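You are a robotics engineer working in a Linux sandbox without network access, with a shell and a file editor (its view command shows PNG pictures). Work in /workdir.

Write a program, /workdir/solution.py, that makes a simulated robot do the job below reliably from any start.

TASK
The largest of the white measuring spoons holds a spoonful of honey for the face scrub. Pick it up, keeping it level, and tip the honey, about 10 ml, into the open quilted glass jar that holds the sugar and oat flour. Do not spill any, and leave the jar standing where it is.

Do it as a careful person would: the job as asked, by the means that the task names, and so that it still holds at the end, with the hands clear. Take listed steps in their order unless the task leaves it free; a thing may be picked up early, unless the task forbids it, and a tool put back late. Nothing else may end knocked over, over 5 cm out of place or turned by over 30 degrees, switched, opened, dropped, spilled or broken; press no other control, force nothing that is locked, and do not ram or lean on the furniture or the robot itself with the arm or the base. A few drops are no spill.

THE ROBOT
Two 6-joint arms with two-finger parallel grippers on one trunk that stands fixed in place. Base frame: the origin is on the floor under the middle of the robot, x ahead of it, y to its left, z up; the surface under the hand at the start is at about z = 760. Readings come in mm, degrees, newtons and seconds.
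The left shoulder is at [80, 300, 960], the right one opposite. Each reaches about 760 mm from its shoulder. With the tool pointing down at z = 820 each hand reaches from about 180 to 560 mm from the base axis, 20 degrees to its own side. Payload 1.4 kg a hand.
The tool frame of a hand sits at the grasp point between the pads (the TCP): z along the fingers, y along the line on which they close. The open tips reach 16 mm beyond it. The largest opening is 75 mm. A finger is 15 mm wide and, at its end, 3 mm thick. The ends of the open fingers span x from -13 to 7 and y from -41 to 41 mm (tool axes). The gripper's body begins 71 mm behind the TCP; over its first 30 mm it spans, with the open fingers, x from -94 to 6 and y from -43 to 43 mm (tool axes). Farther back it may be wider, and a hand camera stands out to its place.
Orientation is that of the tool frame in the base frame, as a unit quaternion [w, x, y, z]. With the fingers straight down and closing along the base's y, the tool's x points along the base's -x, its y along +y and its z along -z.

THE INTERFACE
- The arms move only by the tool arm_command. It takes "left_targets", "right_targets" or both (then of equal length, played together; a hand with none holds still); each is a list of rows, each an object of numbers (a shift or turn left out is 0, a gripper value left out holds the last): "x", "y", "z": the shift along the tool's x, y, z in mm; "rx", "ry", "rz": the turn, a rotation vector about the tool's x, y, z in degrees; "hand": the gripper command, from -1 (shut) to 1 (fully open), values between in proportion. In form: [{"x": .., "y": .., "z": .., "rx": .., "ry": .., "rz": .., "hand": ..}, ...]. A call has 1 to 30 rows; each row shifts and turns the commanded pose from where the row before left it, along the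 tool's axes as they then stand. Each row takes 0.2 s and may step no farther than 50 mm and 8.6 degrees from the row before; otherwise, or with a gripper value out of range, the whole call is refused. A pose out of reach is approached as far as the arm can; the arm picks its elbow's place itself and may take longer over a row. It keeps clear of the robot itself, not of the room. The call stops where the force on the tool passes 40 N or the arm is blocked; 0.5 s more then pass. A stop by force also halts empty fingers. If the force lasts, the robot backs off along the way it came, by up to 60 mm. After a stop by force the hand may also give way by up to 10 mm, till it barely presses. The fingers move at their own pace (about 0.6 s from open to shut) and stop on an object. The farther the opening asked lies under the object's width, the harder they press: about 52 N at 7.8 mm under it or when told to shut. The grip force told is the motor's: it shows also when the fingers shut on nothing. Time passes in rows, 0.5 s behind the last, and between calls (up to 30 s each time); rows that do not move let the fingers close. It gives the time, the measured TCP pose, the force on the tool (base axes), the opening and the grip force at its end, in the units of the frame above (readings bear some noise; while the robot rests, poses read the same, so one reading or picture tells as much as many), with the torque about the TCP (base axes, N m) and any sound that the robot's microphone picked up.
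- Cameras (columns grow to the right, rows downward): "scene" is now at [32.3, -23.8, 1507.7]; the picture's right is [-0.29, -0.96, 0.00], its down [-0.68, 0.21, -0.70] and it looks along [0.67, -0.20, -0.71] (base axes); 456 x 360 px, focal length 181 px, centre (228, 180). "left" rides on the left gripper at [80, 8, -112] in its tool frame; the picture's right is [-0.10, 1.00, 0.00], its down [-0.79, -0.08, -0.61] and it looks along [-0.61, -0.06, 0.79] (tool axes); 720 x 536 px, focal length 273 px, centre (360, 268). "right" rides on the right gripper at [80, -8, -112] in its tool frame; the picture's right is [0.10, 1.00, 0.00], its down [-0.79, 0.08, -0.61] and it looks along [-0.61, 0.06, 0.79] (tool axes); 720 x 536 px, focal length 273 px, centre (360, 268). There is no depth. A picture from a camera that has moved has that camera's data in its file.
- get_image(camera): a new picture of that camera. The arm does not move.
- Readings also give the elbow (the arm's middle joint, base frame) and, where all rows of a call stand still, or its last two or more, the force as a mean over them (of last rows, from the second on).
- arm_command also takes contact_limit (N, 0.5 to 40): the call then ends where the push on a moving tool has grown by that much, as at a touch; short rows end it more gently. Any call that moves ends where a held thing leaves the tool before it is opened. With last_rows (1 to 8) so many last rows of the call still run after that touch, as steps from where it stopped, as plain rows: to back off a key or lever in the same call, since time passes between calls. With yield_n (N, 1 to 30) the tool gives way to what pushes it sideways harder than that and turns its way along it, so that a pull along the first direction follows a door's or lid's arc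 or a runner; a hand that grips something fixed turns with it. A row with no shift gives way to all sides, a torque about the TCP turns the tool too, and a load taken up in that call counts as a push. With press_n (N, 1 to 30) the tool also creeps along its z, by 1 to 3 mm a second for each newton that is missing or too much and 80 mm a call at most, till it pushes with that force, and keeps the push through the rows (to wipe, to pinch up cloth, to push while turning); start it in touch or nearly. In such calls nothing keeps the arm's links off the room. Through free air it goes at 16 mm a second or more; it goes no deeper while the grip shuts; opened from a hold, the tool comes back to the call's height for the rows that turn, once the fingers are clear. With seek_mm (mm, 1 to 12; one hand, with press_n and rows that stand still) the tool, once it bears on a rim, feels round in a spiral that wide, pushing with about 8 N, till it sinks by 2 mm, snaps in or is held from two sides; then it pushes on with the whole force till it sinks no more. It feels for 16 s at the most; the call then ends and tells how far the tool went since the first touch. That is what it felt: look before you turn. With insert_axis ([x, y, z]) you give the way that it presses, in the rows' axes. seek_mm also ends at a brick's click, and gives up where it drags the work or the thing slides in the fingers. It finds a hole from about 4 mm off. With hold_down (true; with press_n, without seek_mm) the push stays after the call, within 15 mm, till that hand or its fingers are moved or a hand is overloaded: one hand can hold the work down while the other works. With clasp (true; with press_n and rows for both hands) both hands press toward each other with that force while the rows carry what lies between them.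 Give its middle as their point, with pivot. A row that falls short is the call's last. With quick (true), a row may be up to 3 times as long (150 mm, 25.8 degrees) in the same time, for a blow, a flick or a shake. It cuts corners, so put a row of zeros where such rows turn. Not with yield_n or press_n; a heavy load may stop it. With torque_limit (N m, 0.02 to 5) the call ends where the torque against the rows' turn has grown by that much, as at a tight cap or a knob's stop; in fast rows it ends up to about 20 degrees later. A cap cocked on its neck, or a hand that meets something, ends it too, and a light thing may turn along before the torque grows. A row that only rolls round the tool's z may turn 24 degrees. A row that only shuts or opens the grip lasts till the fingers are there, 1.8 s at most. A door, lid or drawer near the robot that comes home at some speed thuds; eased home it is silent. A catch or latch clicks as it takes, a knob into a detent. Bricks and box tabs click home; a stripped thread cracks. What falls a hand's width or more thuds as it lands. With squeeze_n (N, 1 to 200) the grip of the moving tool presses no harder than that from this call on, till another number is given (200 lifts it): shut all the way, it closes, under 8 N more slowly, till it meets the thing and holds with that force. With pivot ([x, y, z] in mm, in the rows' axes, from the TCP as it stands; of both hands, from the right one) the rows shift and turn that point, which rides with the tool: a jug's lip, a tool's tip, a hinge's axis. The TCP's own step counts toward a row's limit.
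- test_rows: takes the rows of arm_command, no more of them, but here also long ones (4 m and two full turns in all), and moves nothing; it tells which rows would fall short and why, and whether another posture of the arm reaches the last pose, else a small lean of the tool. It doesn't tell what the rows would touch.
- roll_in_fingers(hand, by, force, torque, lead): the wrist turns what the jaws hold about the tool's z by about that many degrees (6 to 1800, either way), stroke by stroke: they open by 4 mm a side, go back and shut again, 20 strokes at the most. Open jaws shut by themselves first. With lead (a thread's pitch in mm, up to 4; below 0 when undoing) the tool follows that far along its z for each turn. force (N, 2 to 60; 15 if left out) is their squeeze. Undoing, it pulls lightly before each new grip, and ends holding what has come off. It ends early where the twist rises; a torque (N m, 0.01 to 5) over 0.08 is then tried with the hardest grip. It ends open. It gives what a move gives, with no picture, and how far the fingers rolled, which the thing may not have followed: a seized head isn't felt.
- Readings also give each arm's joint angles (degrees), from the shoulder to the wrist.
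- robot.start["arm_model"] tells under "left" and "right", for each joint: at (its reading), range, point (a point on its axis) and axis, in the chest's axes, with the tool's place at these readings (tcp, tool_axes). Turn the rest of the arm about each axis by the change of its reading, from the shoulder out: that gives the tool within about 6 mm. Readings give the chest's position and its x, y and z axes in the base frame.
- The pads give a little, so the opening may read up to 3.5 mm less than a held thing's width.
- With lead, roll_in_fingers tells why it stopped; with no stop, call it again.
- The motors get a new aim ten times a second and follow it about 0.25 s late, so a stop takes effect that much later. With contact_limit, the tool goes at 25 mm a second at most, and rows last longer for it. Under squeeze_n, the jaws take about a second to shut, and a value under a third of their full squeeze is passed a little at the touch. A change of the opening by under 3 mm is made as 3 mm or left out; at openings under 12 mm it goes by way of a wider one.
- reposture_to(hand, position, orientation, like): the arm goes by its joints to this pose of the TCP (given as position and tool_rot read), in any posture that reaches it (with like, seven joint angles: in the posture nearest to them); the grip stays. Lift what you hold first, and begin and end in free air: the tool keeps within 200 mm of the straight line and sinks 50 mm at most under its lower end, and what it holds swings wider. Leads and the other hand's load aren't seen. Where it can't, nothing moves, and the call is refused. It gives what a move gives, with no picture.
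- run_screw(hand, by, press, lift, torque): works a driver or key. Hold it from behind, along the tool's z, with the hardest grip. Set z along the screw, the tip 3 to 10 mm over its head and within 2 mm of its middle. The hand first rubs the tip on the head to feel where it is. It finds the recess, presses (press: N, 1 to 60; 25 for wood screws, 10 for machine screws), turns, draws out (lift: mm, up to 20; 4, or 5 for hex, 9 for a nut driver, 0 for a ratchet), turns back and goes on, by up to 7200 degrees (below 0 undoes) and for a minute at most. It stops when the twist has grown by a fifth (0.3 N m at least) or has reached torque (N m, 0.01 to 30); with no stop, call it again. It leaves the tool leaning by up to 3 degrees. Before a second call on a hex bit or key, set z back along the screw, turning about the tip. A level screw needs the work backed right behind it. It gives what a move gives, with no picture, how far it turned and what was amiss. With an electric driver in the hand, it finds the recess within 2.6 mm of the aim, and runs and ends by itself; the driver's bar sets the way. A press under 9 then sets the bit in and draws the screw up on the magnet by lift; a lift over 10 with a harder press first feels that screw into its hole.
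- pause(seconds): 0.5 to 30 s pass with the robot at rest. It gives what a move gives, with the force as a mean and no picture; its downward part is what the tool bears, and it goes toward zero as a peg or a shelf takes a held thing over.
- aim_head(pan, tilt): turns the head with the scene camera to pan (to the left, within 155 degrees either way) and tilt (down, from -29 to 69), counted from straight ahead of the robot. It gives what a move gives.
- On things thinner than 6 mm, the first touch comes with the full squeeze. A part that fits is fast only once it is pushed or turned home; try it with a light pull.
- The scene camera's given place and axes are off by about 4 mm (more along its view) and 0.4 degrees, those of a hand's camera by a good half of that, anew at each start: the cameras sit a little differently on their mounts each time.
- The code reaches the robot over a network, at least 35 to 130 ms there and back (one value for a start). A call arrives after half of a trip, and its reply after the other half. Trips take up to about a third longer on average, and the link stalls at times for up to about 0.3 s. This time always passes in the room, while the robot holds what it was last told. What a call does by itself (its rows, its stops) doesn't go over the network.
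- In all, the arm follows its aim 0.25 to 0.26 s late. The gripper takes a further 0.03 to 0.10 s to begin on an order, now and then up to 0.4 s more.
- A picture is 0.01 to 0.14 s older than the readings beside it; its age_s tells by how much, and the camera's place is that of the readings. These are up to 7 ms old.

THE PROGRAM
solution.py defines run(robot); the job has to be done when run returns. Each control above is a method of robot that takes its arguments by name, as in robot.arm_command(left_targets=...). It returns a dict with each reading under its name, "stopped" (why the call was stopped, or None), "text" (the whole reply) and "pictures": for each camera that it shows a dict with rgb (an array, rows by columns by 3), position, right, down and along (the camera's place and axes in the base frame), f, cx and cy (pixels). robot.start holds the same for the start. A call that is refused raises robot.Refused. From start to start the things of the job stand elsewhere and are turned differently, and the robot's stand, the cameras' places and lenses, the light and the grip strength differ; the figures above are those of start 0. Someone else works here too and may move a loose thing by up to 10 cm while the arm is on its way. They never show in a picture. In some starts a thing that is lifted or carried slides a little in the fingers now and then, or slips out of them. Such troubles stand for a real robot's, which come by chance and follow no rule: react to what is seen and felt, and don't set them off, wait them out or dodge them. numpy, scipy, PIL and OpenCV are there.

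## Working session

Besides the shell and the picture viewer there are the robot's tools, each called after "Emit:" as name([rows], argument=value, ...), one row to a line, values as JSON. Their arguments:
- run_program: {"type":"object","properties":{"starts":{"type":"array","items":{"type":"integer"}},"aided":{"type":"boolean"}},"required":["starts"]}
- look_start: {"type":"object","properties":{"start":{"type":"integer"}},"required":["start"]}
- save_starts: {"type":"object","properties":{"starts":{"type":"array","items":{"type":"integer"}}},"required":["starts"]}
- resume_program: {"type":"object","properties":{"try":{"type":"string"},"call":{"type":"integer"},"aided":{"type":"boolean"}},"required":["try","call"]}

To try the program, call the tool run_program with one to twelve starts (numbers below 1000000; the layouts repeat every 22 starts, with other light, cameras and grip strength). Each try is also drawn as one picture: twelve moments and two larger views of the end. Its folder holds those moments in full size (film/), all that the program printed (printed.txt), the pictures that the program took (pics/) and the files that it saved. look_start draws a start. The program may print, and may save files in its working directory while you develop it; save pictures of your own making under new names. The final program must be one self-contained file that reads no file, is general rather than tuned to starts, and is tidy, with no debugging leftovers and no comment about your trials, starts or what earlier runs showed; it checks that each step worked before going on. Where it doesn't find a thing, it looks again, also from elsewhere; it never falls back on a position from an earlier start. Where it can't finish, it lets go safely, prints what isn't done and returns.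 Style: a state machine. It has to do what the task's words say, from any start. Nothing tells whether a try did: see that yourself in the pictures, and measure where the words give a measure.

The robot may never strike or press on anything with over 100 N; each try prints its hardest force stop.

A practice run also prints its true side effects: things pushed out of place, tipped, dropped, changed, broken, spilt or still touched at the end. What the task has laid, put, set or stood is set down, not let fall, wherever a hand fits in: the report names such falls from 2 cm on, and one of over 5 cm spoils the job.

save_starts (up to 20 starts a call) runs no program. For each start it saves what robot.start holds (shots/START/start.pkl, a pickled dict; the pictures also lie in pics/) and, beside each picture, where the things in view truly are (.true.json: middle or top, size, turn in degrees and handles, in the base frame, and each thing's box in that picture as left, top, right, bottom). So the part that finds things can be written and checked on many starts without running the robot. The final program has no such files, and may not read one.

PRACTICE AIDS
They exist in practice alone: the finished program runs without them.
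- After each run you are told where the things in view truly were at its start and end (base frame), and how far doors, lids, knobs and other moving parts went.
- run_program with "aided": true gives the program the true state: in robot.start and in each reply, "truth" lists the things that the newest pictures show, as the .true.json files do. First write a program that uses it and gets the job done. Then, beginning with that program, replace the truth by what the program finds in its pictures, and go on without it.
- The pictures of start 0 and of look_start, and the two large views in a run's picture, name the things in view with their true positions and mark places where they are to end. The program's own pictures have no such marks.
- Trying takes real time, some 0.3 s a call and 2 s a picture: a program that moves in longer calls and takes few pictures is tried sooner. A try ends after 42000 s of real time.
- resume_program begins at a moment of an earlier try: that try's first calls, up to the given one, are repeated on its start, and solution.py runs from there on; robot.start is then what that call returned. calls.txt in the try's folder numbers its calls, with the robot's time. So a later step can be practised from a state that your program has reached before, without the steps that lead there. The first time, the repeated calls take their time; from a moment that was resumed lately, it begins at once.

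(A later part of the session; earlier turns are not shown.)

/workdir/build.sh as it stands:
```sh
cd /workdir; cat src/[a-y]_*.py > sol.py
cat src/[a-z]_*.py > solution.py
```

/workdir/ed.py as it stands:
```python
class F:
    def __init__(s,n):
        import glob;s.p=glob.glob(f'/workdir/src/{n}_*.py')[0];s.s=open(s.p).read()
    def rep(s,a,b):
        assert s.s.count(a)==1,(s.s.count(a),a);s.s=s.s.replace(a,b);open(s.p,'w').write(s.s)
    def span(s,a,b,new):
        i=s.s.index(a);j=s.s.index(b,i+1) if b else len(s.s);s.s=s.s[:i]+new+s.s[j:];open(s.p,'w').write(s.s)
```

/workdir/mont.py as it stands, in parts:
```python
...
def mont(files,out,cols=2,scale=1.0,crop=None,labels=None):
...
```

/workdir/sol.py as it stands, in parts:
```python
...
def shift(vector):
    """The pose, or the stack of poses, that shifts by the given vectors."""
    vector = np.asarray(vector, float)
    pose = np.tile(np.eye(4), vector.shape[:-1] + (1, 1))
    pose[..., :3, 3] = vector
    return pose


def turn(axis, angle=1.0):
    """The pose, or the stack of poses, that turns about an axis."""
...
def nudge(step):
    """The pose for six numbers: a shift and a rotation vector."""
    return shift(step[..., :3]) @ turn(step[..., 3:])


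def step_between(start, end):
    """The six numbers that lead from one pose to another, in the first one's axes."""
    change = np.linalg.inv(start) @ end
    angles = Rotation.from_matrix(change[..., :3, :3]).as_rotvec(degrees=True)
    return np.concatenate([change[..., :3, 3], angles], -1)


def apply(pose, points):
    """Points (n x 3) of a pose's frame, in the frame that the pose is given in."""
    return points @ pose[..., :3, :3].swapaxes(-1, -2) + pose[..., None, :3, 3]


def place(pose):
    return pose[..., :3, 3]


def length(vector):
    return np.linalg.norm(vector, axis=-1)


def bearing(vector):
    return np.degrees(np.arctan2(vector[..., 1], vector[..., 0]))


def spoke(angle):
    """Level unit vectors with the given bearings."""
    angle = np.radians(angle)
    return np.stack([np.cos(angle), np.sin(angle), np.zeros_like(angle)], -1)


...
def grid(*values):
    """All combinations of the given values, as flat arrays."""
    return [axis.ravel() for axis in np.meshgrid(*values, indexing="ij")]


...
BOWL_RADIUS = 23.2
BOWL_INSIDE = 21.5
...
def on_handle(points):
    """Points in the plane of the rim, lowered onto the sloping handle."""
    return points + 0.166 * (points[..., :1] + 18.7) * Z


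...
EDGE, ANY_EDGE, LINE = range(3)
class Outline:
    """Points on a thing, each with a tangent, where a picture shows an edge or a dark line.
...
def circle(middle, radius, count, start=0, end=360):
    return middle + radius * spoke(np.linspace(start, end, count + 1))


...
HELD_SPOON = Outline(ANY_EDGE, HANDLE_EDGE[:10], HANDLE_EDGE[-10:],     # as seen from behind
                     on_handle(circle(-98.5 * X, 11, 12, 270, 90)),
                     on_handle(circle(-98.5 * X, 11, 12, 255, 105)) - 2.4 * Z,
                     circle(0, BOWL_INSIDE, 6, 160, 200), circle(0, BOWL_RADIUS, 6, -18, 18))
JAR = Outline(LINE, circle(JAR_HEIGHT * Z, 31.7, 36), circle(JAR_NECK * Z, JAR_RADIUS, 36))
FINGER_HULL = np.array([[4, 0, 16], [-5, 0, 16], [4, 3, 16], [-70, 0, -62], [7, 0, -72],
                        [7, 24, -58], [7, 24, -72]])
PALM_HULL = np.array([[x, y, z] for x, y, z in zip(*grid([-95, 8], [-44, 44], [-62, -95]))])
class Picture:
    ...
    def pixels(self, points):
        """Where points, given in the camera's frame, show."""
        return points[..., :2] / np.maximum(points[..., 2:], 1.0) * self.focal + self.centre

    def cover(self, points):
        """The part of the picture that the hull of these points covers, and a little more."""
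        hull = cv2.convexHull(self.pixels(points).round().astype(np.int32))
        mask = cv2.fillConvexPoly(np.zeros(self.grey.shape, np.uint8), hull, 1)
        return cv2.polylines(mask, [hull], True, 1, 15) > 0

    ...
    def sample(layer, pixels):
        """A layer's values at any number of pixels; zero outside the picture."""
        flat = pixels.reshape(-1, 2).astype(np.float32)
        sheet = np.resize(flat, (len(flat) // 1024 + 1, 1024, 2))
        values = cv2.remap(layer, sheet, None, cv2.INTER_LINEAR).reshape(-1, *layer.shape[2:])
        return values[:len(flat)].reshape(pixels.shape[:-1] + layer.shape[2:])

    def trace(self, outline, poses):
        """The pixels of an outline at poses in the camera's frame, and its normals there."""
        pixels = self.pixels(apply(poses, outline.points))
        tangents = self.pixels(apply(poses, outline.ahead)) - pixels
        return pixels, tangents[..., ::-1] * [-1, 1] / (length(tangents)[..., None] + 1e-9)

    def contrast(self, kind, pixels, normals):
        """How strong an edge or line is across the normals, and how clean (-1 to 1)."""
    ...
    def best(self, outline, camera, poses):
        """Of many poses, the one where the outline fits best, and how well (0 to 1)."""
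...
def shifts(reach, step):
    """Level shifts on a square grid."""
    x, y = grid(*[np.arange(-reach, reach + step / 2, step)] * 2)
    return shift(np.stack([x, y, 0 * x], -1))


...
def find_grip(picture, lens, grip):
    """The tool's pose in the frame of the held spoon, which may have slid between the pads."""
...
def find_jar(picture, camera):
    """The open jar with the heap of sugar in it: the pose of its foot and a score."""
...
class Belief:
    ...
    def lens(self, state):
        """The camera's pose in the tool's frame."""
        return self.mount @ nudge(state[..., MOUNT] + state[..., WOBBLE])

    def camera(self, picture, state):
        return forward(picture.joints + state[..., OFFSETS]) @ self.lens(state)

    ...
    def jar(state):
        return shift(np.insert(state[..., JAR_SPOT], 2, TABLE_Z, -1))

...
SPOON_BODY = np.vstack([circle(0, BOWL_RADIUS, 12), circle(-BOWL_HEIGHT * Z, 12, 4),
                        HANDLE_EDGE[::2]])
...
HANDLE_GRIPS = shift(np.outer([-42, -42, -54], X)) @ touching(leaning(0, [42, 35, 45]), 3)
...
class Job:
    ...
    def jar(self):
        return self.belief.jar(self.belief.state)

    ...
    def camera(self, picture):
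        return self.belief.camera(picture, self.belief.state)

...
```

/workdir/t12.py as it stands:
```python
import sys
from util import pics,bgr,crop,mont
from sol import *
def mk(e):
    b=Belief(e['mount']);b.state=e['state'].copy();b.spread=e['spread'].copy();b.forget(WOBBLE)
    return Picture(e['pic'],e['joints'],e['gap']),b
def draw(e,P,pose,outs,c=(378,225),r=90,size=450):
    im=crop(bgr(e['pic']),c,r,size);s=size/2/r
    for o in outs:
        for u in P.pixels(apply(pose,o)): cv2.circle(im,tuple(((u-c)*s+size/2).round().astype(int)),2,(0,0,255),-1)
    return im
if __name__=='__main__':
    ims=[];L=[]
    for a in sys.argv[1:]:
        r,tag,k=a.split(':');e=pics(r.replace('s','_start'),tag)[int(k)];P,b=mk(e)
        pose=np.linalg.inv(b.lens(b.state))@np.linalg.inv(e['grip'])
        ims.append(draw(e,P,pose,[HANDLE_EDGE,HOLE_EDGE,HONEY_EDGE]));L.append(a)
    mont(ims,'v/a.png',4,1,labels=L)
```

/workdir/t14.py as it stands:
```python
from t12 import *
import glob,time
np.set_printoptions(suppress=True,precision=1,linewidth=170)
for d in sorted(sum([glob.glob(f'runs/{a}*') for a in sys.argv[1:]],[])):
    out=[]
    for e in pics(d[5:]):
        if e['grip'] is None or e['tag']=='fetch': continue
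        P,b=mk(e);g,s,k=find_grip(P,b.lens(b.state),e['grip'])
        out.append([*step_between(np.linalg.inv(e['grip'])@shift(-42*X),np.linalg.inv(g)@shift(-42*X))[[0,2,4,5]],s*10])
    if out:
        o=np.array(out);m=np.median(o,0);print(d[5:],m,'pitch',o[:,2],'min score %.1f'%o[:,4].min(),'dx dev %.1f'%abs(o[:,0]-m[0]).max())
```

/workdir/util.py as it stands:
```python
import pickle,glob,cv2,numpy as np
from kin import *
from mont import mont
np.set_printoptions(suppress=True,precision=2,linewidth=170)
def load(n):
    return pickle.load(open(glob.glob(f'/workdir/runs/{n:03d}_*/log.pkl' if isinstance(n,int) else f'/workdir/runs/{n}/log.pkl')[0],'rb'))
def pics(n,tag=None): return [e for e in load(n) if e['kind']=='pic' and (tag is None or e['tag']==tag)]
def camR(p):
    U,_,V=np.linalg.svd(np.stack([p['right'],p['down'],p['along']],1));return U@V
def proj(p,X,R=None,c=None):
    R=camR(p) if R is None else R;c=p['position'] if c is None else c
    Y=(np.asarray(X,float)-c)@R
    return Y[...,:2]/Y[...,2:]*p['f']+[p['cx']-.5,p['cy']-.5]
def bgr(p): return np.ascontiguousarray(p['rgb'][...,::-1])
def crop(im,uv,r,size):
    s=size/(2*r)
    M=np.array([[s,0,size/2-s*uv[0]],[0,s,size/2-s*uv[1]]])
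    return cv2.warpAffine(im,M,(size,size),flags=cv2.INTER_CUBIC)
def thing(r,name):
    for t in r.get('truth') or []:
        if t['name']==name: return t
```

```bash
cd /workdir && python3 - <<'E'
from ed import F
f=F('c')
f.span("        if kind == LINE:","        return strength, (strength",'''        if kind == EDGE:
            slopes = self.sample(self.slopes, pixels)
            strength, whole = (slopes * normals).sum(-1), length(slopes)
        elif kind == ANY_EDGE:
            crests = self.sample(self.crests, pixels)
            strength, whole = abs((crests[..., :2] * normals).sum(-1)), crests[..., 2]
        else:
            bends = self.sample(self.bends, pixels) * [1, 2, 1]
            strength = (bends * normals[..., [0, 0, 1]] * normals[..., [0, 1, 1]]).sum(-1)
            whole = length(bends * [1, 0.5 ** 0.5, 1])
''')
f.rep("        self.open = np.ones_like","""        plain = np.dstack(np.gradient(self.grey)[::-1])
        self.crests = np.dstack([plain, ndimage.maximum_filter(length(plain), 5)])
        self.open = np.ones_like""")
E
sh build.sh; cat > t15.py <<'E'
from t12 import *
ims=[];L=[]
for a in sys.argv[1:]:
    r,tag,k=a.split(':');e=pics(r.replace('s','_start'),tag)[int(k)];P,b=mk(e)
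    g=find_grip(P,b.lens(b.state),e['grip'])[0]
    pose=np.linalg.inv(b.lens(b.state))@np.linalg.inv(g)
    c=(length(P.crests[...,:2])/np.hypot(P.crests[...,2],0.005))**3
    ims.append(draw(dict(pic=dict(rgb=np.dstack([(c*255).astype(np.uint8)]*3))),P,pose,[HELD_SPOON.points],r=75));L.append(a)
mont(ims,'v/a.png',4,1,labels=L)
E
python3 t14.py 010 013; python3 t15.py 013s1105:lift:2 013s1105:pour:0 013s1105:pour:-1 013s1101:lift:2 010s17:lift:0 010s17:sight_jar:0 013s1116:pour:0 010s15:lift:2
```

```text
010_start12 [-1.5  1.8 -1.6 -0.8  4.7] pitch [-5.8 -1.6 -1.4 -1.4  0.2 -1.6 -2.  -2.2 -1.8 -1.6 -1.6 -1.6  1.4] min score 3.9 dx dev 2.8
010_start13 [ 3.1  2.1 -1.  -0.4  4.6] pitch [-1.  -1.  -1.8  1.2  2.2  1.8 -0.8 -1.6 -1.4  2.4 -1.4 -1.4 -1.6  1.4] min score 3.7 dx dev 3.3
010_start14 [-0.2  0.3  0.2 -0.   4.5] pitch [ 0.4 -5.4  3.8  1.8  3.  -0.6  2.2 -0.2  0.   0.   0.2  0.2  2.6] min score 3.8 dx dev 1.8
010_start15 [-0.6 -1.  -1.   0.4  4.5] pitch [-3.  -1.  -1.  -0.6 -0.6 -1.2 -1.4 -1.  -1.4 -0.6  2.4  2.4 -0.6] min score 3.9 dx dev 1.5
010_start17 [-0.   0.4  0.6  0.4  4.6] pitch [ 0.6  1.   0.6  0.4 -0.2 -1.  -1.8 -1.   2.8  1.8  2.2  1.8 -0.4] min score 3.8 dx dev 4.2
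010_start18 [0.1 0.8 1.  0.4 4.5] pitch [ 1.   1.   1.4  4.4  1.2 -1.  -2.  -0.6  3.6 -0.6  2.   2.2 -0.2] min score 3.5 dx dev 2.8
010_start19 [ 1.7  1.  -0.4 -0.   4.8] pitch [-0.4  0.2  2.4  0.2 -0.4 -0.4  3.8  3.4 -0.8 -0.8 -0.6  1.8 -2.6] min score 4.2 dx dev 3.3
010_start21 [ 0.2  1.8 -0.6 -0.8  4.6] pitch [ 0.   4.8 -0.4  0.   1.4 -0.6 -1.  -0.8 -0.6 -0.6 -0.8 -0.8  0. ] min score 3.7 dx dev 7.7
013_start1101 [ 1.9 -0.7 -0.8 -0.   4.6] pitch [-1.2 -1.6 -0.8 -1.4  2.4 -2.   2.   3.2 -1.2 -0.8 -0.8 -0.8  1.8] min score 3.7 dx dev 3.9
013_start1104 [-1.2 -0.9  2.1 -1.   4. ] pitch [0.  4.2] min score 3.9 dx dev 0.6
013_start1105 [ 0.2  1.2  1.  -1.6  4.1] pitch [ 0.2 -1.  -1.4  3.  -0.2  1.2  1.   6.   3.  -0.6  1.8  0.4  2.4] min score 2.6 dx dev 7.3
013_start1106 [-1.7  0.2 -0.4  0.4  4.7] pitch [-0.4 -0.6 -0.2  0.6 -0.4 -0.4 -1.   3.6 -1.2 -1.2 -0.6  1.2 -0.6] min score 3.8 dx dev 2.9
013_start1111 [-1.9  0.9 -0.8 -1.6  3.8] pitch [-1.2  0.6 -0.2 -4.2  3.6 -1.  -1.6 -1.  -1.6  3.4 -0.8  0.  -0.6] min score 2.6 dx dev 4.9
013_start1116 [ 2.4 -2.7  2.  -0.   4.8] pitch [-0.8  3.6  1.6  2.   0.  -0.8  4.8  4.2 -0.2  0.   4.2  4.4  3. ] min score 4.0 dx dev 2.9
013_start1120 [-0.  -0.6 -0.4 -0.   4.9] pitch [-0.4 -0.2 -0.4  1.4  1.2 -1.  -0.4  3.6 -0.6 -0.4 -0.4 -0.4  3. ] min score 3.6 dx dev 2.2
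```

View /workdir/v/a.png

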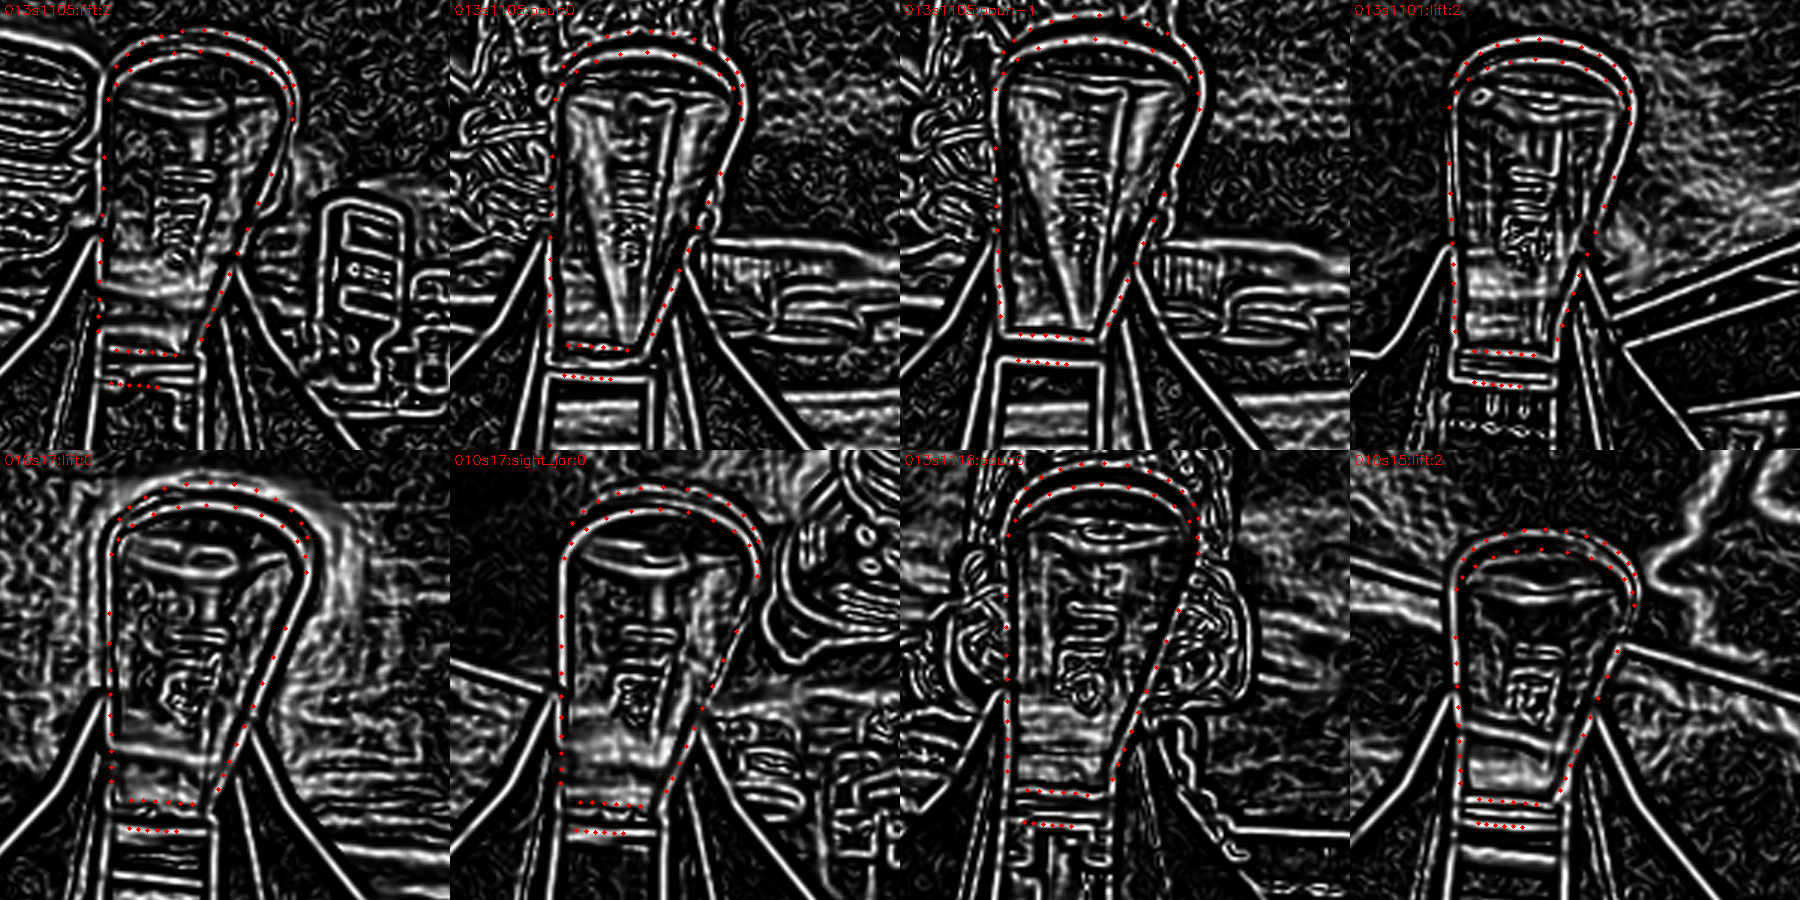

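```bash
cd /workdir && cat > t16.py <<'E'
from t12 import *
import glob
from scipy.optimize import minimize
np.set_printoptions(suppress=True,precision=2,linewidth=170)
D=[]
for d in sorted(glob.glob('runs/010*')+glob.glob('runs/013*')+glob.glob('runs/009*')):
    E=[e for e in pics(d[5:]) if e['grip'] is not None and e['tag']!='fetch']
    if len(E)<10 or '1105' in d: continue
    Ps=[mk(e)[0] for e in E];b=mk(E[0])[1]
    m=np.mean([(length(P.crests[...,:2])/np.hypot(P.crests[...,2],0.012))**3 for P in Ps],0).astype(np.float32)
    D.append((d,Ps[0],m,np.linalg.inv(b.lens(b.state))@np.linalg.inv(E[0]['grip'])))
def shape(s):
    w0,w1,xe,t,zn,zf=s
    side=np.linspace([-26,-w0,0],[xe,-w1,0],12)
    return np.vstack([on_handle(side),on_handle(side*[1,-1,1]),on_handle(circle(xe*X,w1,12,270,90)),on_handle(circle(xe*X,w1,12,255,105))-t*Z,circle(zn*Z,BOWL_INSIDE,5,160,200),circle(zf*Z,BOWL_RADIUS,5,-18,28)])
def pose(T,p): return T@shift(-50*X)@nudge(p)@shift(50*X)
def sc(d,p,pts,sig):
    u=d[1].pixels(apply(pose(d[3],p),pts));return ndimage.map_coordinates(B[d[0],sig],u[:,::-1].T,order=1).mean()
B={(d[0],g):cv2.GaussianBlur(d[2],(0,0),g) for d in D for g in (2,1,.5)}
s=np.array([9.7,11.4,-98,2.4,0,0]);Pp=np.zeros((len(D),6));W=np.array([2,1,1.5,2,1.5,1.5])
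for g in (2,2,1,1,.5,.5,.5):
    pts=shape(s)
    for i,d in enumerate(D): Pp[i]=minimize(lambda p:-sc(d,p,pts,g)+1e-3*((p/W)**2).sum(),Pp[i],method='L-BFGS-B',options=dict(eps=.02)).x
    if g<2: s=minimize(lambda s:-np.mean([sc(d,p,shape(s),g) for d,p in zip(D,Pp)]),s,method='L-BFGS-B',options=dict(eps=.02)).x
    print(s,Pp.mean(0),Pp.std(0))
ims=[draw(dict(pic=dict(rgb=np.dstack([(d[2]*255).astype(np.uint8)]*3))),d[1],pose(d[3],p),[shape(s)],r=75) for d,p in zip(D,Pp)]
mont(ims[:8],'v/a.png',4,1)
E
python3 t16.py
```

```text
[  9.7  11.4 -98.    2.4   0.    0. ] [ 0.6   0.02  0.32 -0.01 -0.37 -0.17] [1.43 0.17 0.87 0.22 0.86 0.46]
[  9.7  11.4 -98.    2.4   0.    0. ] [ 0.6   0.02  0.32 -0.01 -0.37 -0.18] [1.43 0.17 0.87 0.22 0.86 0.46]
[ 10.13  11.23 -98.21   2.36   0.07  -0.29] [ 0.97  0.01  0.23 -0.   -0.51 -0.22] [1.73 0.19 1.1  0.27 0.94 0.5 ]
[ 10.13  11.23 -98.21   2.36   0.07  -0.29] [ 0.95  0.03  0.25  0.01 -0.51 -0.19] [1.75 0.21 1.07 0.27 0.91 0.52]
[ 10.13  11.23 -98.21   2.36   0.07  -0.29] [ 0.95  0.01  0.26  0.01 -0.51 -0.21] [1.76 0.22 1.09 0.27 0.91 0.52]
[ 10.13  11.23 -98.21   2.36   0.07  -0.29] [ 0.95  0.01  0.26  0.01 -0.51 -0.21] [1.76 0.22 1.09 0.27 0.91 0.52]
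[ 10.13  11.23 -98.21   2.36   0.07  -0.29] [ 0.95  0.01  0.26  0.01 -0.51 -0.21] [1.76 0.22 1.09 0.27 0.91 0.52]
```

View /workdir/v/a.png

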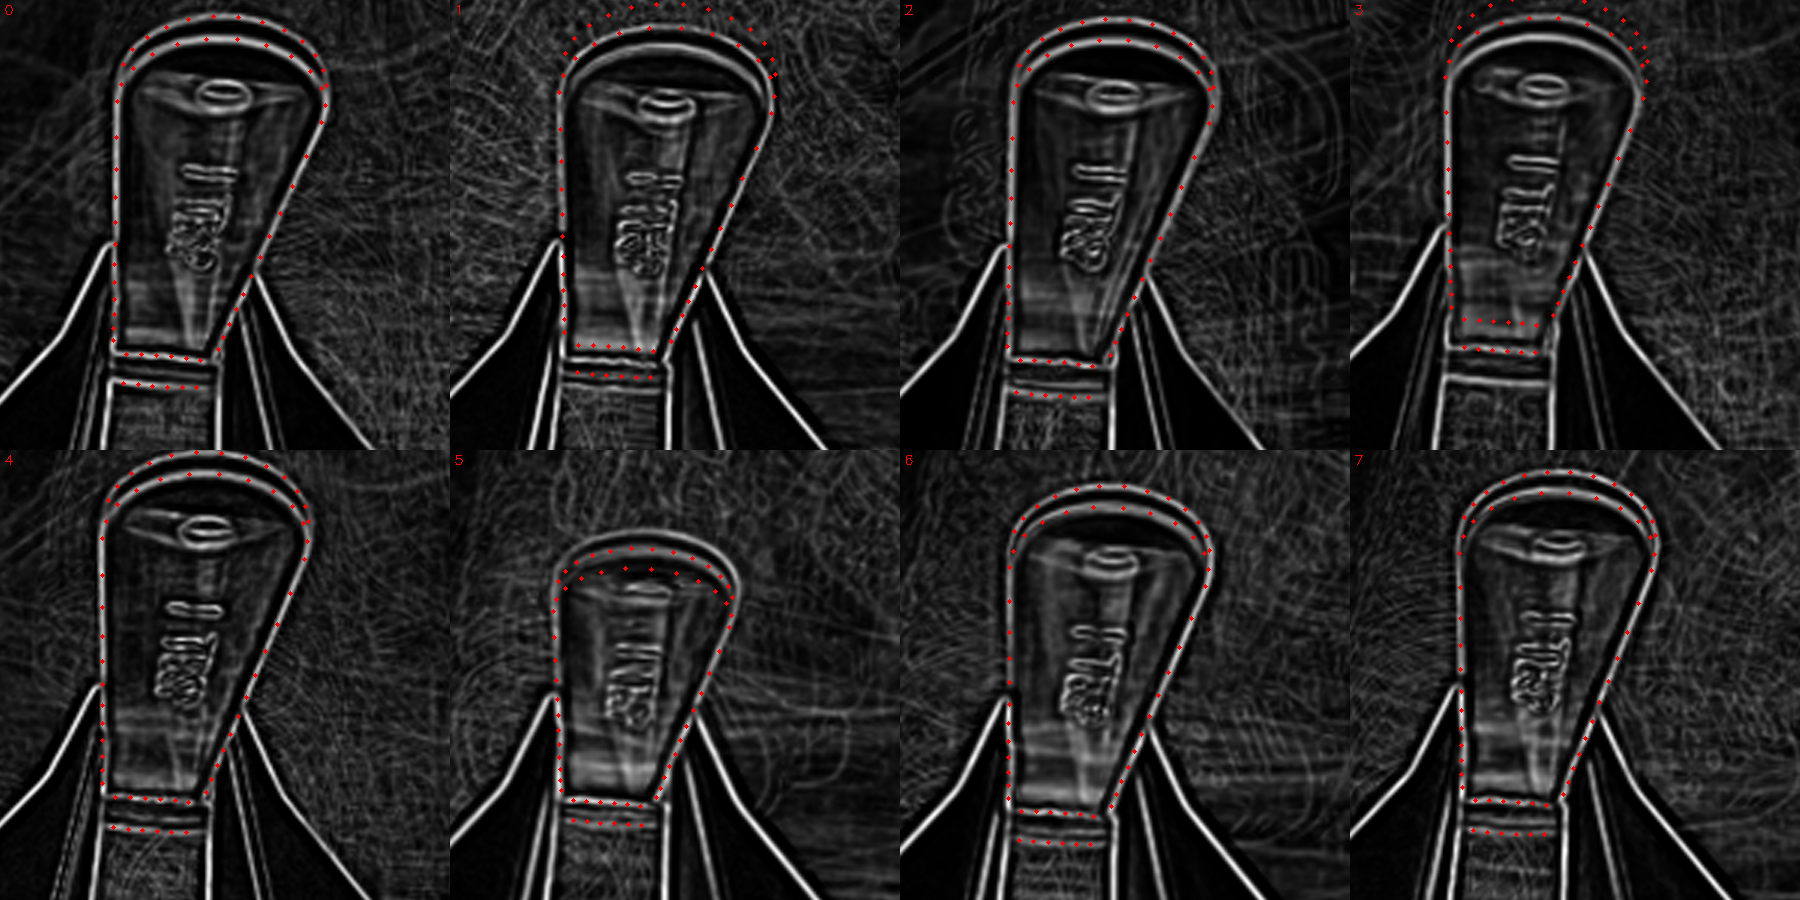

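```bash
cd /workdir && python3 - <<'E'
from ed import F
f=F('c')
f.span("HELD_SPOON = ","JAR = Outline(",'''HELD_SPOON = Outline(ANY_EDGE,          # what shows from behind and between the fingers
                     on_handle(np.linspace([-22, -10.1, 0], [-98.2, -11.25, 0], 16)),
                     on_handle(np.linspace([-22, 10.1, 0], [-98.2, 11.25, 0], 20)),
                     on_handle(circle(-98.2 * X, 11.25, 14, 270, 90)),
                     on_handle(circle(-98.2 * X, 11.25, 14, 260, 100)) - 2.3 * Z,
                     circle(0, BOWL_INSIDE, 10, 158, 202),
                     circle(-0.2 * Z, BOWL_RADIUS, 4, -15, 28))
''')
f.span("    def best(self","    def measure",'''    def best(self, outline, camera, poses, handicaps=0):
        """Of many poses, the one where the outline fits best, and how well (0 to 1)."""
        poses = poses.reshape(-1, 4, 4)
        pixels, normals = self.trace(outline, np.linalg.inv(camera) @ poses)
        shown = self.sample(self.open, pixels) if outline.kind != ANY_EDGE else np.ones(len(outline.points))
        fits = (np.maximum(self.contrast(outline.kind, pixels, normals)[1], -0.2) * shown).sum(-1)
        scores = fits / np.maximum(shown.sum(-1), 0.8 * len(outline.points)) - handicaps
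        return poses[scores.argmax()], scores.max()

''')
f.span("def find_grip(","def find_jar(",'''def find_grip(picture, lens, grip):
    """The tool's pose in the frame of the held spoon, which may have slid, and a score."""
    pads = shift(place(grip) - 4 * Z)
    spoon, fine = np.linalg.inv(grip), np.linspace(-0.4, 0.4, 5)
    sideways = 0, fine, 0, 0, 0, np.arange(-2.5, 2.6, 0.2)
    sliding = np.arange(-7, 7.1), 0, np.arange(-6, 6.1, 0.5), 0, np.arange(-10, 10.1, 1 / 3), 0
    for ranges in (sideways, sliding, sideways, (2 * fine, 0, fine, 0, fine, fine)):
        steps = np.transpose(grid(*ranges))
        poses = spoon @ pads @ nudge(steps) @ np.linalg.inv(pads)
        spoon, score = picture.best(HELD_SPOON, lens, poses, 0.008 * length(steps))
    return np.linalg.inv(spoon), score


''')
E
sh build.sh; cat > t14.py <<'E'
from t12 import *
import glob,time
np.set_printoptions(suppress=True,precision=1,linewidth=170)
for d in sorted(sum([glob.glob(f'runs/{a}*') for a in sys.argv[1:]],[])):
    out=[];g=None;fs=[]
    for e in pics(d[5:]):
        P,b=mk(e)
        if e['tag']=='survey': fs.append(find_grip(P,b.lens(b.state),HANDLE_GRIPS[0])[1])
        if e['grip'] is None or e['tag']=='fetch': continue
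        g,s=find_grip(P,b.lens(b.state),e['grip'] if g is None else g)
        out.append([*step_between(np.linalg.inv(e['grip'])@shift(-42*X),np.linalg.inv(g)@shift(-42*X))[[0,2,4,5]],s*10])
    if out:
        o=np.array(out);m=np.median(o,0);print(d[5:],m,'pitch',o[:,2],'min %.1f'%o[:,4].min(),'false %.1f'%(10*max(fs)),'dx dev %.1f'%abs(o[:,0]-m[0]).max())
E
time python3 t14.py 010 013
```

```text
010_start12 [-1.3  1.6 -2.1 -1.   4.9] pitch [-2.  -1.9 -1.7 -1.9 -2.1 -1.7 -1.9 -2.3 -2.3 -2.1 -2.1 -2.1 -2.7] min 3.3 false 1.4 dx dev 0.8
010_start13 [ 4.7  1.5 -1.5 -0.5  4.6] pitch [ 0.8  0.9  1.1  0.9  1.6  1.5 -1.5 -1.5 -2.2 -2.2 -2.2 -2.2 -2.2 -2.2] min 3.7 false 2.6 dx dev 4.1
010_start14 [ 0.6  0.3 -0.2 -0.2  4.6] pitch [ 0.3  0.1  1.5  1.3  1.6 -0.6 -0.4 -0.6 -0.4 -0.2 -0.2 -0.2 -0.2] min 3.4 false 1.1 dx dev 1.1
010_start15 [ 0.9 -1.2 -1.3  0.2  4.6] pitch [-3.  -3.1 -1.  -1.2 -1.  -1.3 -1.5 -1.5 -1.5 -1.5 -1.1 -0.7 -0.9] min 3.4 false 1.7 dx dev 1.6
010_start17 [ 0.9  1.8 -1.   0.   4.8] pitch [ 0.7  0.7  0.7  0.7 -1.  -1.  -1.4 -1.4 -1.3 -1.5 -1.  -1.  -0.8] min 3.6 false 1.6 dx dev 0.9
010_start18 [ 0.9  1.9 -0.6  0.   4.6] pitch [ 0.7  0.9 -0.9  0.  -0.3 -1.  -1.  -1.  -1.4 -0.9 -0.5  2.1 -0.6] min 3.9 false 2.3 dx dev 2.9
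010_start19 [ 3.7  0.9 -1.  -0.4  4.9] pitch [-1.  -1.  -1.  -0.8 -0.8 -0.8 -0.8 -1.  -1.2 -1.2 -1.1 -1.1 -0.8] min 3.4 false 1.2 dx dev 1.0
010_start21 [ 0.6  1.8 -0.8 -0.8  4.8] pitch [-0.5 -0.3 -0.3 -0.3 -1.2 -1.  -1.  -1.2 -1.  -0.8 -0.8 -1.  -0.8] min 3.4 false 1.1 dx dev 1.0
013_start1101 [ 4.3 -0.5 -1.5 -0.4  4.3] pitch [-1.9 -1.3 -1.5 -1.3 -1.3 -1.3 -1.5 -1.7 -1.7 -1.7 -1.7 -1.7 -1.4] min 3.4 false 1.3 dx dev 3.6
013_start1104 [-1.  -0.4  0.3 -0.8  4.1] pitch [-0.2  0.8] min 4.0 false 1.5 dx dev 0.0
013_start1105 [-1.3  0.9  1.7 -0.8  4.3] pitch [ 0.  -0.8 -1.  -0.9 -0.2  1.7  1.5  1.7  2.7  4.5  5.   5.   2.3] min 3.2 false 1.4 dx dev 6.2
013_start1106 [-1.  -0.4 -0.5  0.8  4.7] pitch [-0.5 -0.5  0.4  0.4 -0.9 -0.9 -1.7 -1.9 -1.1 -1.1  1.5  1.5  0.9] min 4.2 false 1.6 dx dev 1.4
013_start1111 [-1.7  0.7 -0.8 -1.   3.9] pitch [-1.2 -1.2 -1.  -0.8 -0.8 -0.8 -1.  -1.2 -0.8 -0.8 -0.6 -0.7 -0.9] min 3.2 false 1.1 dx dev 0.8
013_start1116 [ 3.6 -1.7 -0.5 -0.6  5. ] pitch [ 0.   0.2 -0.7 -0.5 -0.5 -0.7 -0.5 -0.7 -0.5 -0.5 -0.3 -0.3 -0.6] min 3.3 false 1.7 dx dev 3.4
013_start1120 [ 0.5 -2.4  1.7  0.   4.6] pitch [-2.2 -0.9 -0.9 -0.9  0.9  2.2  1.8  3.5  1.7  1.5  1.7  1.7  2. ] min 3.5 false 1.0 dx dev 1.4
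real	1m14.609s
user	1m7.854s
sys	0m5.921s
```

```bash
cd /workdir && python3 - <<'E'
from ed import F
f=F('c')
f.rep("""                     circle(0, BOWL_INSIDE, 10, 158, 202),
                     circle(-0.2 * Z, BOWL_RADIUS, 4, -15, 28))""","""                     circle(0, BOWL_INSIDE, 7, 158, 202),
                     circle(-0.2 * Z, BOWL_RADIUS, 5, -15, 28))""")
f.rep("0.008 * length","0.012 * length")
E
sh build.sh; python3 t14.py 010 013
```

```text
010_start12 [-1.2  1.6 -2.1 -0.8  4.8] pitch [-0.7 -2.1 -1.7 -1.9 -2.5 -1.9 -1.9 -2.3 -2.1 -2.1 -2.1 -1.9 -2.6] min 3.3 false 1.5 dx dev 1.0
010_start13 [ 5.   1.7 -1.9 -0.8  4.6] pitch [-1.5 -1.5 -1.9 -2.1 -1.4  1.3 -1.5 -1.3 -2.1 -2.1 -2.1 -1.9 -1.9 -2.3] min 3.6 false 2.1 dx dev 3.5
010_start14 [ 0.  -1.2  2.1  0.2  4.4] pitch [ 0.2 -0.   1.3  1.3  1.7  2.3  2.5  2.1  2.4  2.2  2.2  2.2  2.1] min 3.5 false 1.1 dx dev 0.5
010_start15 [ 0.9 -1.2 -1.3  0.2  4.6] pitch [-3.  -3.3 -1.2 -1.2 -1.  -1.3 -1.5 -1.5 -1.5 -1.5 -0.9 -0.9 -0.9] min 3.3 false 1.6 dx dev 1.2
010_start17 [ 0.9  1.8 -1.   0.   4.8] pitch [ 0.7  0.7  0.7  0.7 -1.  -1.2 -1.4 -1.4 -1.2 -1.5 -1.  -1.  -0.8] min 3.7 false 1.6 dx dev 0.9
010_start18 [ 0.7  1.8 -0.7  0.   4.9] pitch [ 0.7  0.9  1.3  0.9  0.9 -0.9 -1.1 -1.3 -1.3 -0.9 -0.9 -0.7 -0.7] min 3.5 false 1.9 dx dev 0.9
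010_start19 [ 3.4  0.9 -0.8 -0.4  4.9] pitch [-0.8 -0.8 -0.8 -0.4 -0.7 -0.7 -0.7 -1.1 -1.1 -1.1 -1.1 -1.1 -1. ] min 3.6 false 1.0 dx dev 0.8
010_start21 [ 0.9  1.7 -0.8 -0.8  4.9] pitch [-0.5 -0.3 -0.3 -0.3 -1.2 -1.  -1.  -1.2 -1.  -0.8 -0.8 -0.8 -0.6] min 3.4 false 1.0 dx dev 1.3
013_start1101 [ 4.1 -0.4 -1.4 -0.4  4.3] pitch [-0.5 -1.4 -1.4 -1.4 -1.6 -1.4 -1.6 -1.6 -1.6 -1.6 -1.4 -1.4 -1.2] min 3.5 false 1.2 dx dev 3.3
013_start1104 [-1.2 -0.3  0.3 -0.9  4.2] pitch [-0.2  0.8] min 4.0 false 1.4 dx dev 0.2
013_start1105 [-2.5  0.8  1.9 -0.8  4.4] pitch [1.7 1.7 1.9 1.5 1.9 1.6 1.6 1.6 2.3 2.4 3.1 3.1 2.7] min 3.3 false 1.5 dx dev 1.6
013_start1106 [-0.7 -0.1 -1.3  0.6  4.6] pitch [-0.7 -0.7  0.   0.4  0.6 -1.1 -1.4 -1.6 -1.3 -1.3 -1.3 -1.4 -1.5] min 4.1 false 1.5 dx dev 1.3
013_start1111 [-1.8  0.7 -0.9 -1.   4. ] pitch [-1.3 -1.3 -0.9 -0.7 -0.7 -0.7 -0.9 -1.4 -1.2 -1.2 -0.5 -0.3 -0.7] min 3.3 false 0.9 dx dev 0.8
013_start1116 [ 3.1 -1.5 -0.2 -0.4  4.8] pitch [ 0.7  3.   1.1  0.3 -0.2 -0.2 -0.2 -0.4 -0.4 -0.4 -0.2 -0.2 -0.5] min 3.4 false 1.0 dx dev 4.1
013_start1120 [ 0.9 -0.9 -0.9 -0.   5. ] pitch [-2.2 -0.9 -0.9 -0.7  0.9  0.9  0.7 -1.1 -0.9 -0.7 -0.9 -0.9 -0.4] min 3.2 false 1.0 dx dev 1.3
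```

```bash
cd /workdir && cat > t17.py <<'E'
from t12 import *
import glob
np.set_printoptions(suppress=True,precision=2,linewidth=170)
def full(e):
    P,b=mk(e);tc=np.linalg.inv(b.lens(b.state));fg=FINGER_HULL+e['gap']/2*Y
    for part in (fg,fg*[1,-1,1],PALM_HULL): P.open[P.cover(apply(tc,part))]=0
    P.open[P.cover(apply(tc@np.linalg.inv(e['grip']),SPOON_BODY))]=0
    return P,b
ims=[]
for d in sorted(sum([glob.glob(f'runs/{a}*') for a in sys.argv[1:]],[])):
    E=pics(d[5:],'pour')
    if not E: continue
    out=[]
    for e in E[:4]:
        P,b=full(e);C=b.camera(P,b.state);J=b.jar(b.state)
        near=shifts(6,1)[:,None]@J@shift(np.outer(np.arange(-3,3.1),Z))
        pose,s=P.best(JAR,C,near);sh=P.sample(P.open,P.trace(JAR,np.linalg.inv(C)@J)[0]).mean()
        out+=[s,sh]
        if e is E[0]:
            ee=dict(pic=dict(rgb=(e['pic']['rgb']*(.6+.4*P.open[...,None])).astype(np.uint8)));ims.append(draw(ee,P,np.linalg.inv(C)@J,[JAR.points],c=(378,180),r=120,size=400))
    print(d[5:],np.array(out))
mont(ims[:8],'v/a.png',4,1)
E
python3 t17.py 013 010_start1
```

```text
010_start12 [0.13 0.19 0.12 0.22 0.22 0.24 0.22 0.19]
010_start13 [0.18 0.22 0.25 0.31 0.17 0.28 0.32 0.29]
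010_start14 [0.12 0.13 0.15 0.21 0.16 0.2  0.18 0.19]
010_start15 [0.14 0.34 0.27 0.29 0.22 0.29 0.28 0.26]
010_start17 [0.18 0.28 0.24 0.29 0.26 0.27 0.31 0.27]
010_start18 [0.22 0.29 0.26 0.29 0.23 0.29 0.25 0.21]
010_start19 [0.17 0.21 0.13 0.21 0.18 0.25 0.26 0.22]
013_start1101 [0.18 0.19 0.16 0.23 0.21 0.26 0.2  0.19]
013_start1105 [0.14 0.24 0.2  0.24 0.21 0.21 0.22 0.2 ]
013_start1106 [0.15 0.24 0.2  0.29 0.22 0.33 0.18 0.29]
013_start1111 [0.19 0.35 0.31 0.38 0.29 0.35 0.4  0.34]
013_start1116 [0.15 0.19 0.19 0.23 0.2  0.22 0.17 0.15]
013_start1120 [0.17 0.13 0.12 0.12 0.16 0.17 0.12 0.13]
```

View /workdir/v/a.png

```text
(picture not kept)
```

```bash
cd /workdir && cat > t18.py <<'E'
exec(open('t17.py').read().split('ims=[]')[0])
for d in sorted(sum([glob.glob(f'runs/{a}*') for a in sys.argv[1:]],[])):
    E=pics(d[5:],'pour')
    if not E: continue
    out=[]
    for e in E[:2]:
        P,b=full(e);C=b.camera(P,b.state);J=b.jar(b.state);J=J@turn(Z,bearing(place(C)-place(J)))
        for r in (28,30,32) if e is E[0] else (30,):
            FO=Outline(EDGE,circle(0,r,20,-65,65));pose,s=P.best(FO,C,shifts(14,1)@J);out.append('%.2f %s'%(s,step_between(J,pose)[:2].round()))
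        if e is E[0]:
            FO=Outline(EDGE,circle(0,30,20,-65,65))
            f=np.array([P.best(FO,C,shift(rr*spoke(a))@shifts(10,1)@J)[1] for rr in (30,50,70,100) for a in range(0,360,30)]);out.append('false %s'%np.sort(f)[-2:])
    print(d[5:],*out,sep=' | ')
E
python3 t18.py 013 010
```

```text
010_start12 | 0.98 [-1.  2.] | 0.96 [-3.  1.] | 0.84 [-6.  1.] | false [0.47 0.52] | 0.97 [-4. -1.]
010_start13 | 0.95 [-5. -1.] | 0.96 [-7. -0.] | 0.96 [-10.  -1.] | false [0.49 0.57] | 0.97 [-7. -3.]
010_start14 | 0.93 [-3.  3.] | 0.96 [-6.  3.] | 0.88 [-8.  3.] | false [0.55 0.65] | 0.96 [-5.  3.]
010_start15 | 0.95 [ 3. -1.] | 0.95 [ 1. -1.] | 0.81 [-2. -1.] | false [0.43 0.47] | 0.97 [-4. -0.]
010_start17 | 0.96 [-1.  2.] | 0.97 [-3.  1.] | 0.86 [-6.  1.] | false [0.44 0.5 ] | 0.92 [-5.  2.]
010_start18 | 0.89 [-1.  1.] | 0.90 [-3.  1.] | 0.74 [-8.  1.] | false [0.38 0.47] | 0.87 [-3.  1.]
010_start19 | 0.94 [0. 1.] | 0.98 [-3.  1.] | 0.97 [-5.  1.] | false [0.49 0.51] | 0.99 [-4.  1.]
010_start21 | 0.98 [-3. -1.] | 0.98 [-6. -1.] | 0.91 [-8. -1.] | false [0.5  0.54] | 0.98 [-8. -2.]
013_start1101 | 0.98 [-2.  3.] | 0.97 [-4.  2.] | 0.81 [-7.  3.] | false [0.51 0.53] | 0.98 [-7. -0.]
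013_start1105 | 0.83 [-1.  1.] | 0.79 [-3.  1.] | 0.62 [-9.  1.] | false [0.45 0.46] | 0.94 [-5.  2.]
013_start1106 | 0.97 [-1. -2.] | 0.97 [-3. -2.] | 0.96 [-6. -2.] | false [0.45 0.45] | 0.99 [-6. -4.]
013_start1111 | 0.85 [ 1. -2.] | 0.81 [-1. -1.] | 0.72 [-3. -2.] | false [0.51 0.74] | 0.90 [-3.  2.]
013_start1116 | 0.97 [-2. -1.] | 0.98 [-4. -2.] | 0.96 [-7. -2.] | false [0.44 0.47] | 0.98 [-6. -3.]
013_start1120 | 0.96 [-6. -2.] | 0.98 [-8. -2.] | 0.97 [-11.  -1.] | false [0.44 0.45] | 0.98 [-7. -2.]
```

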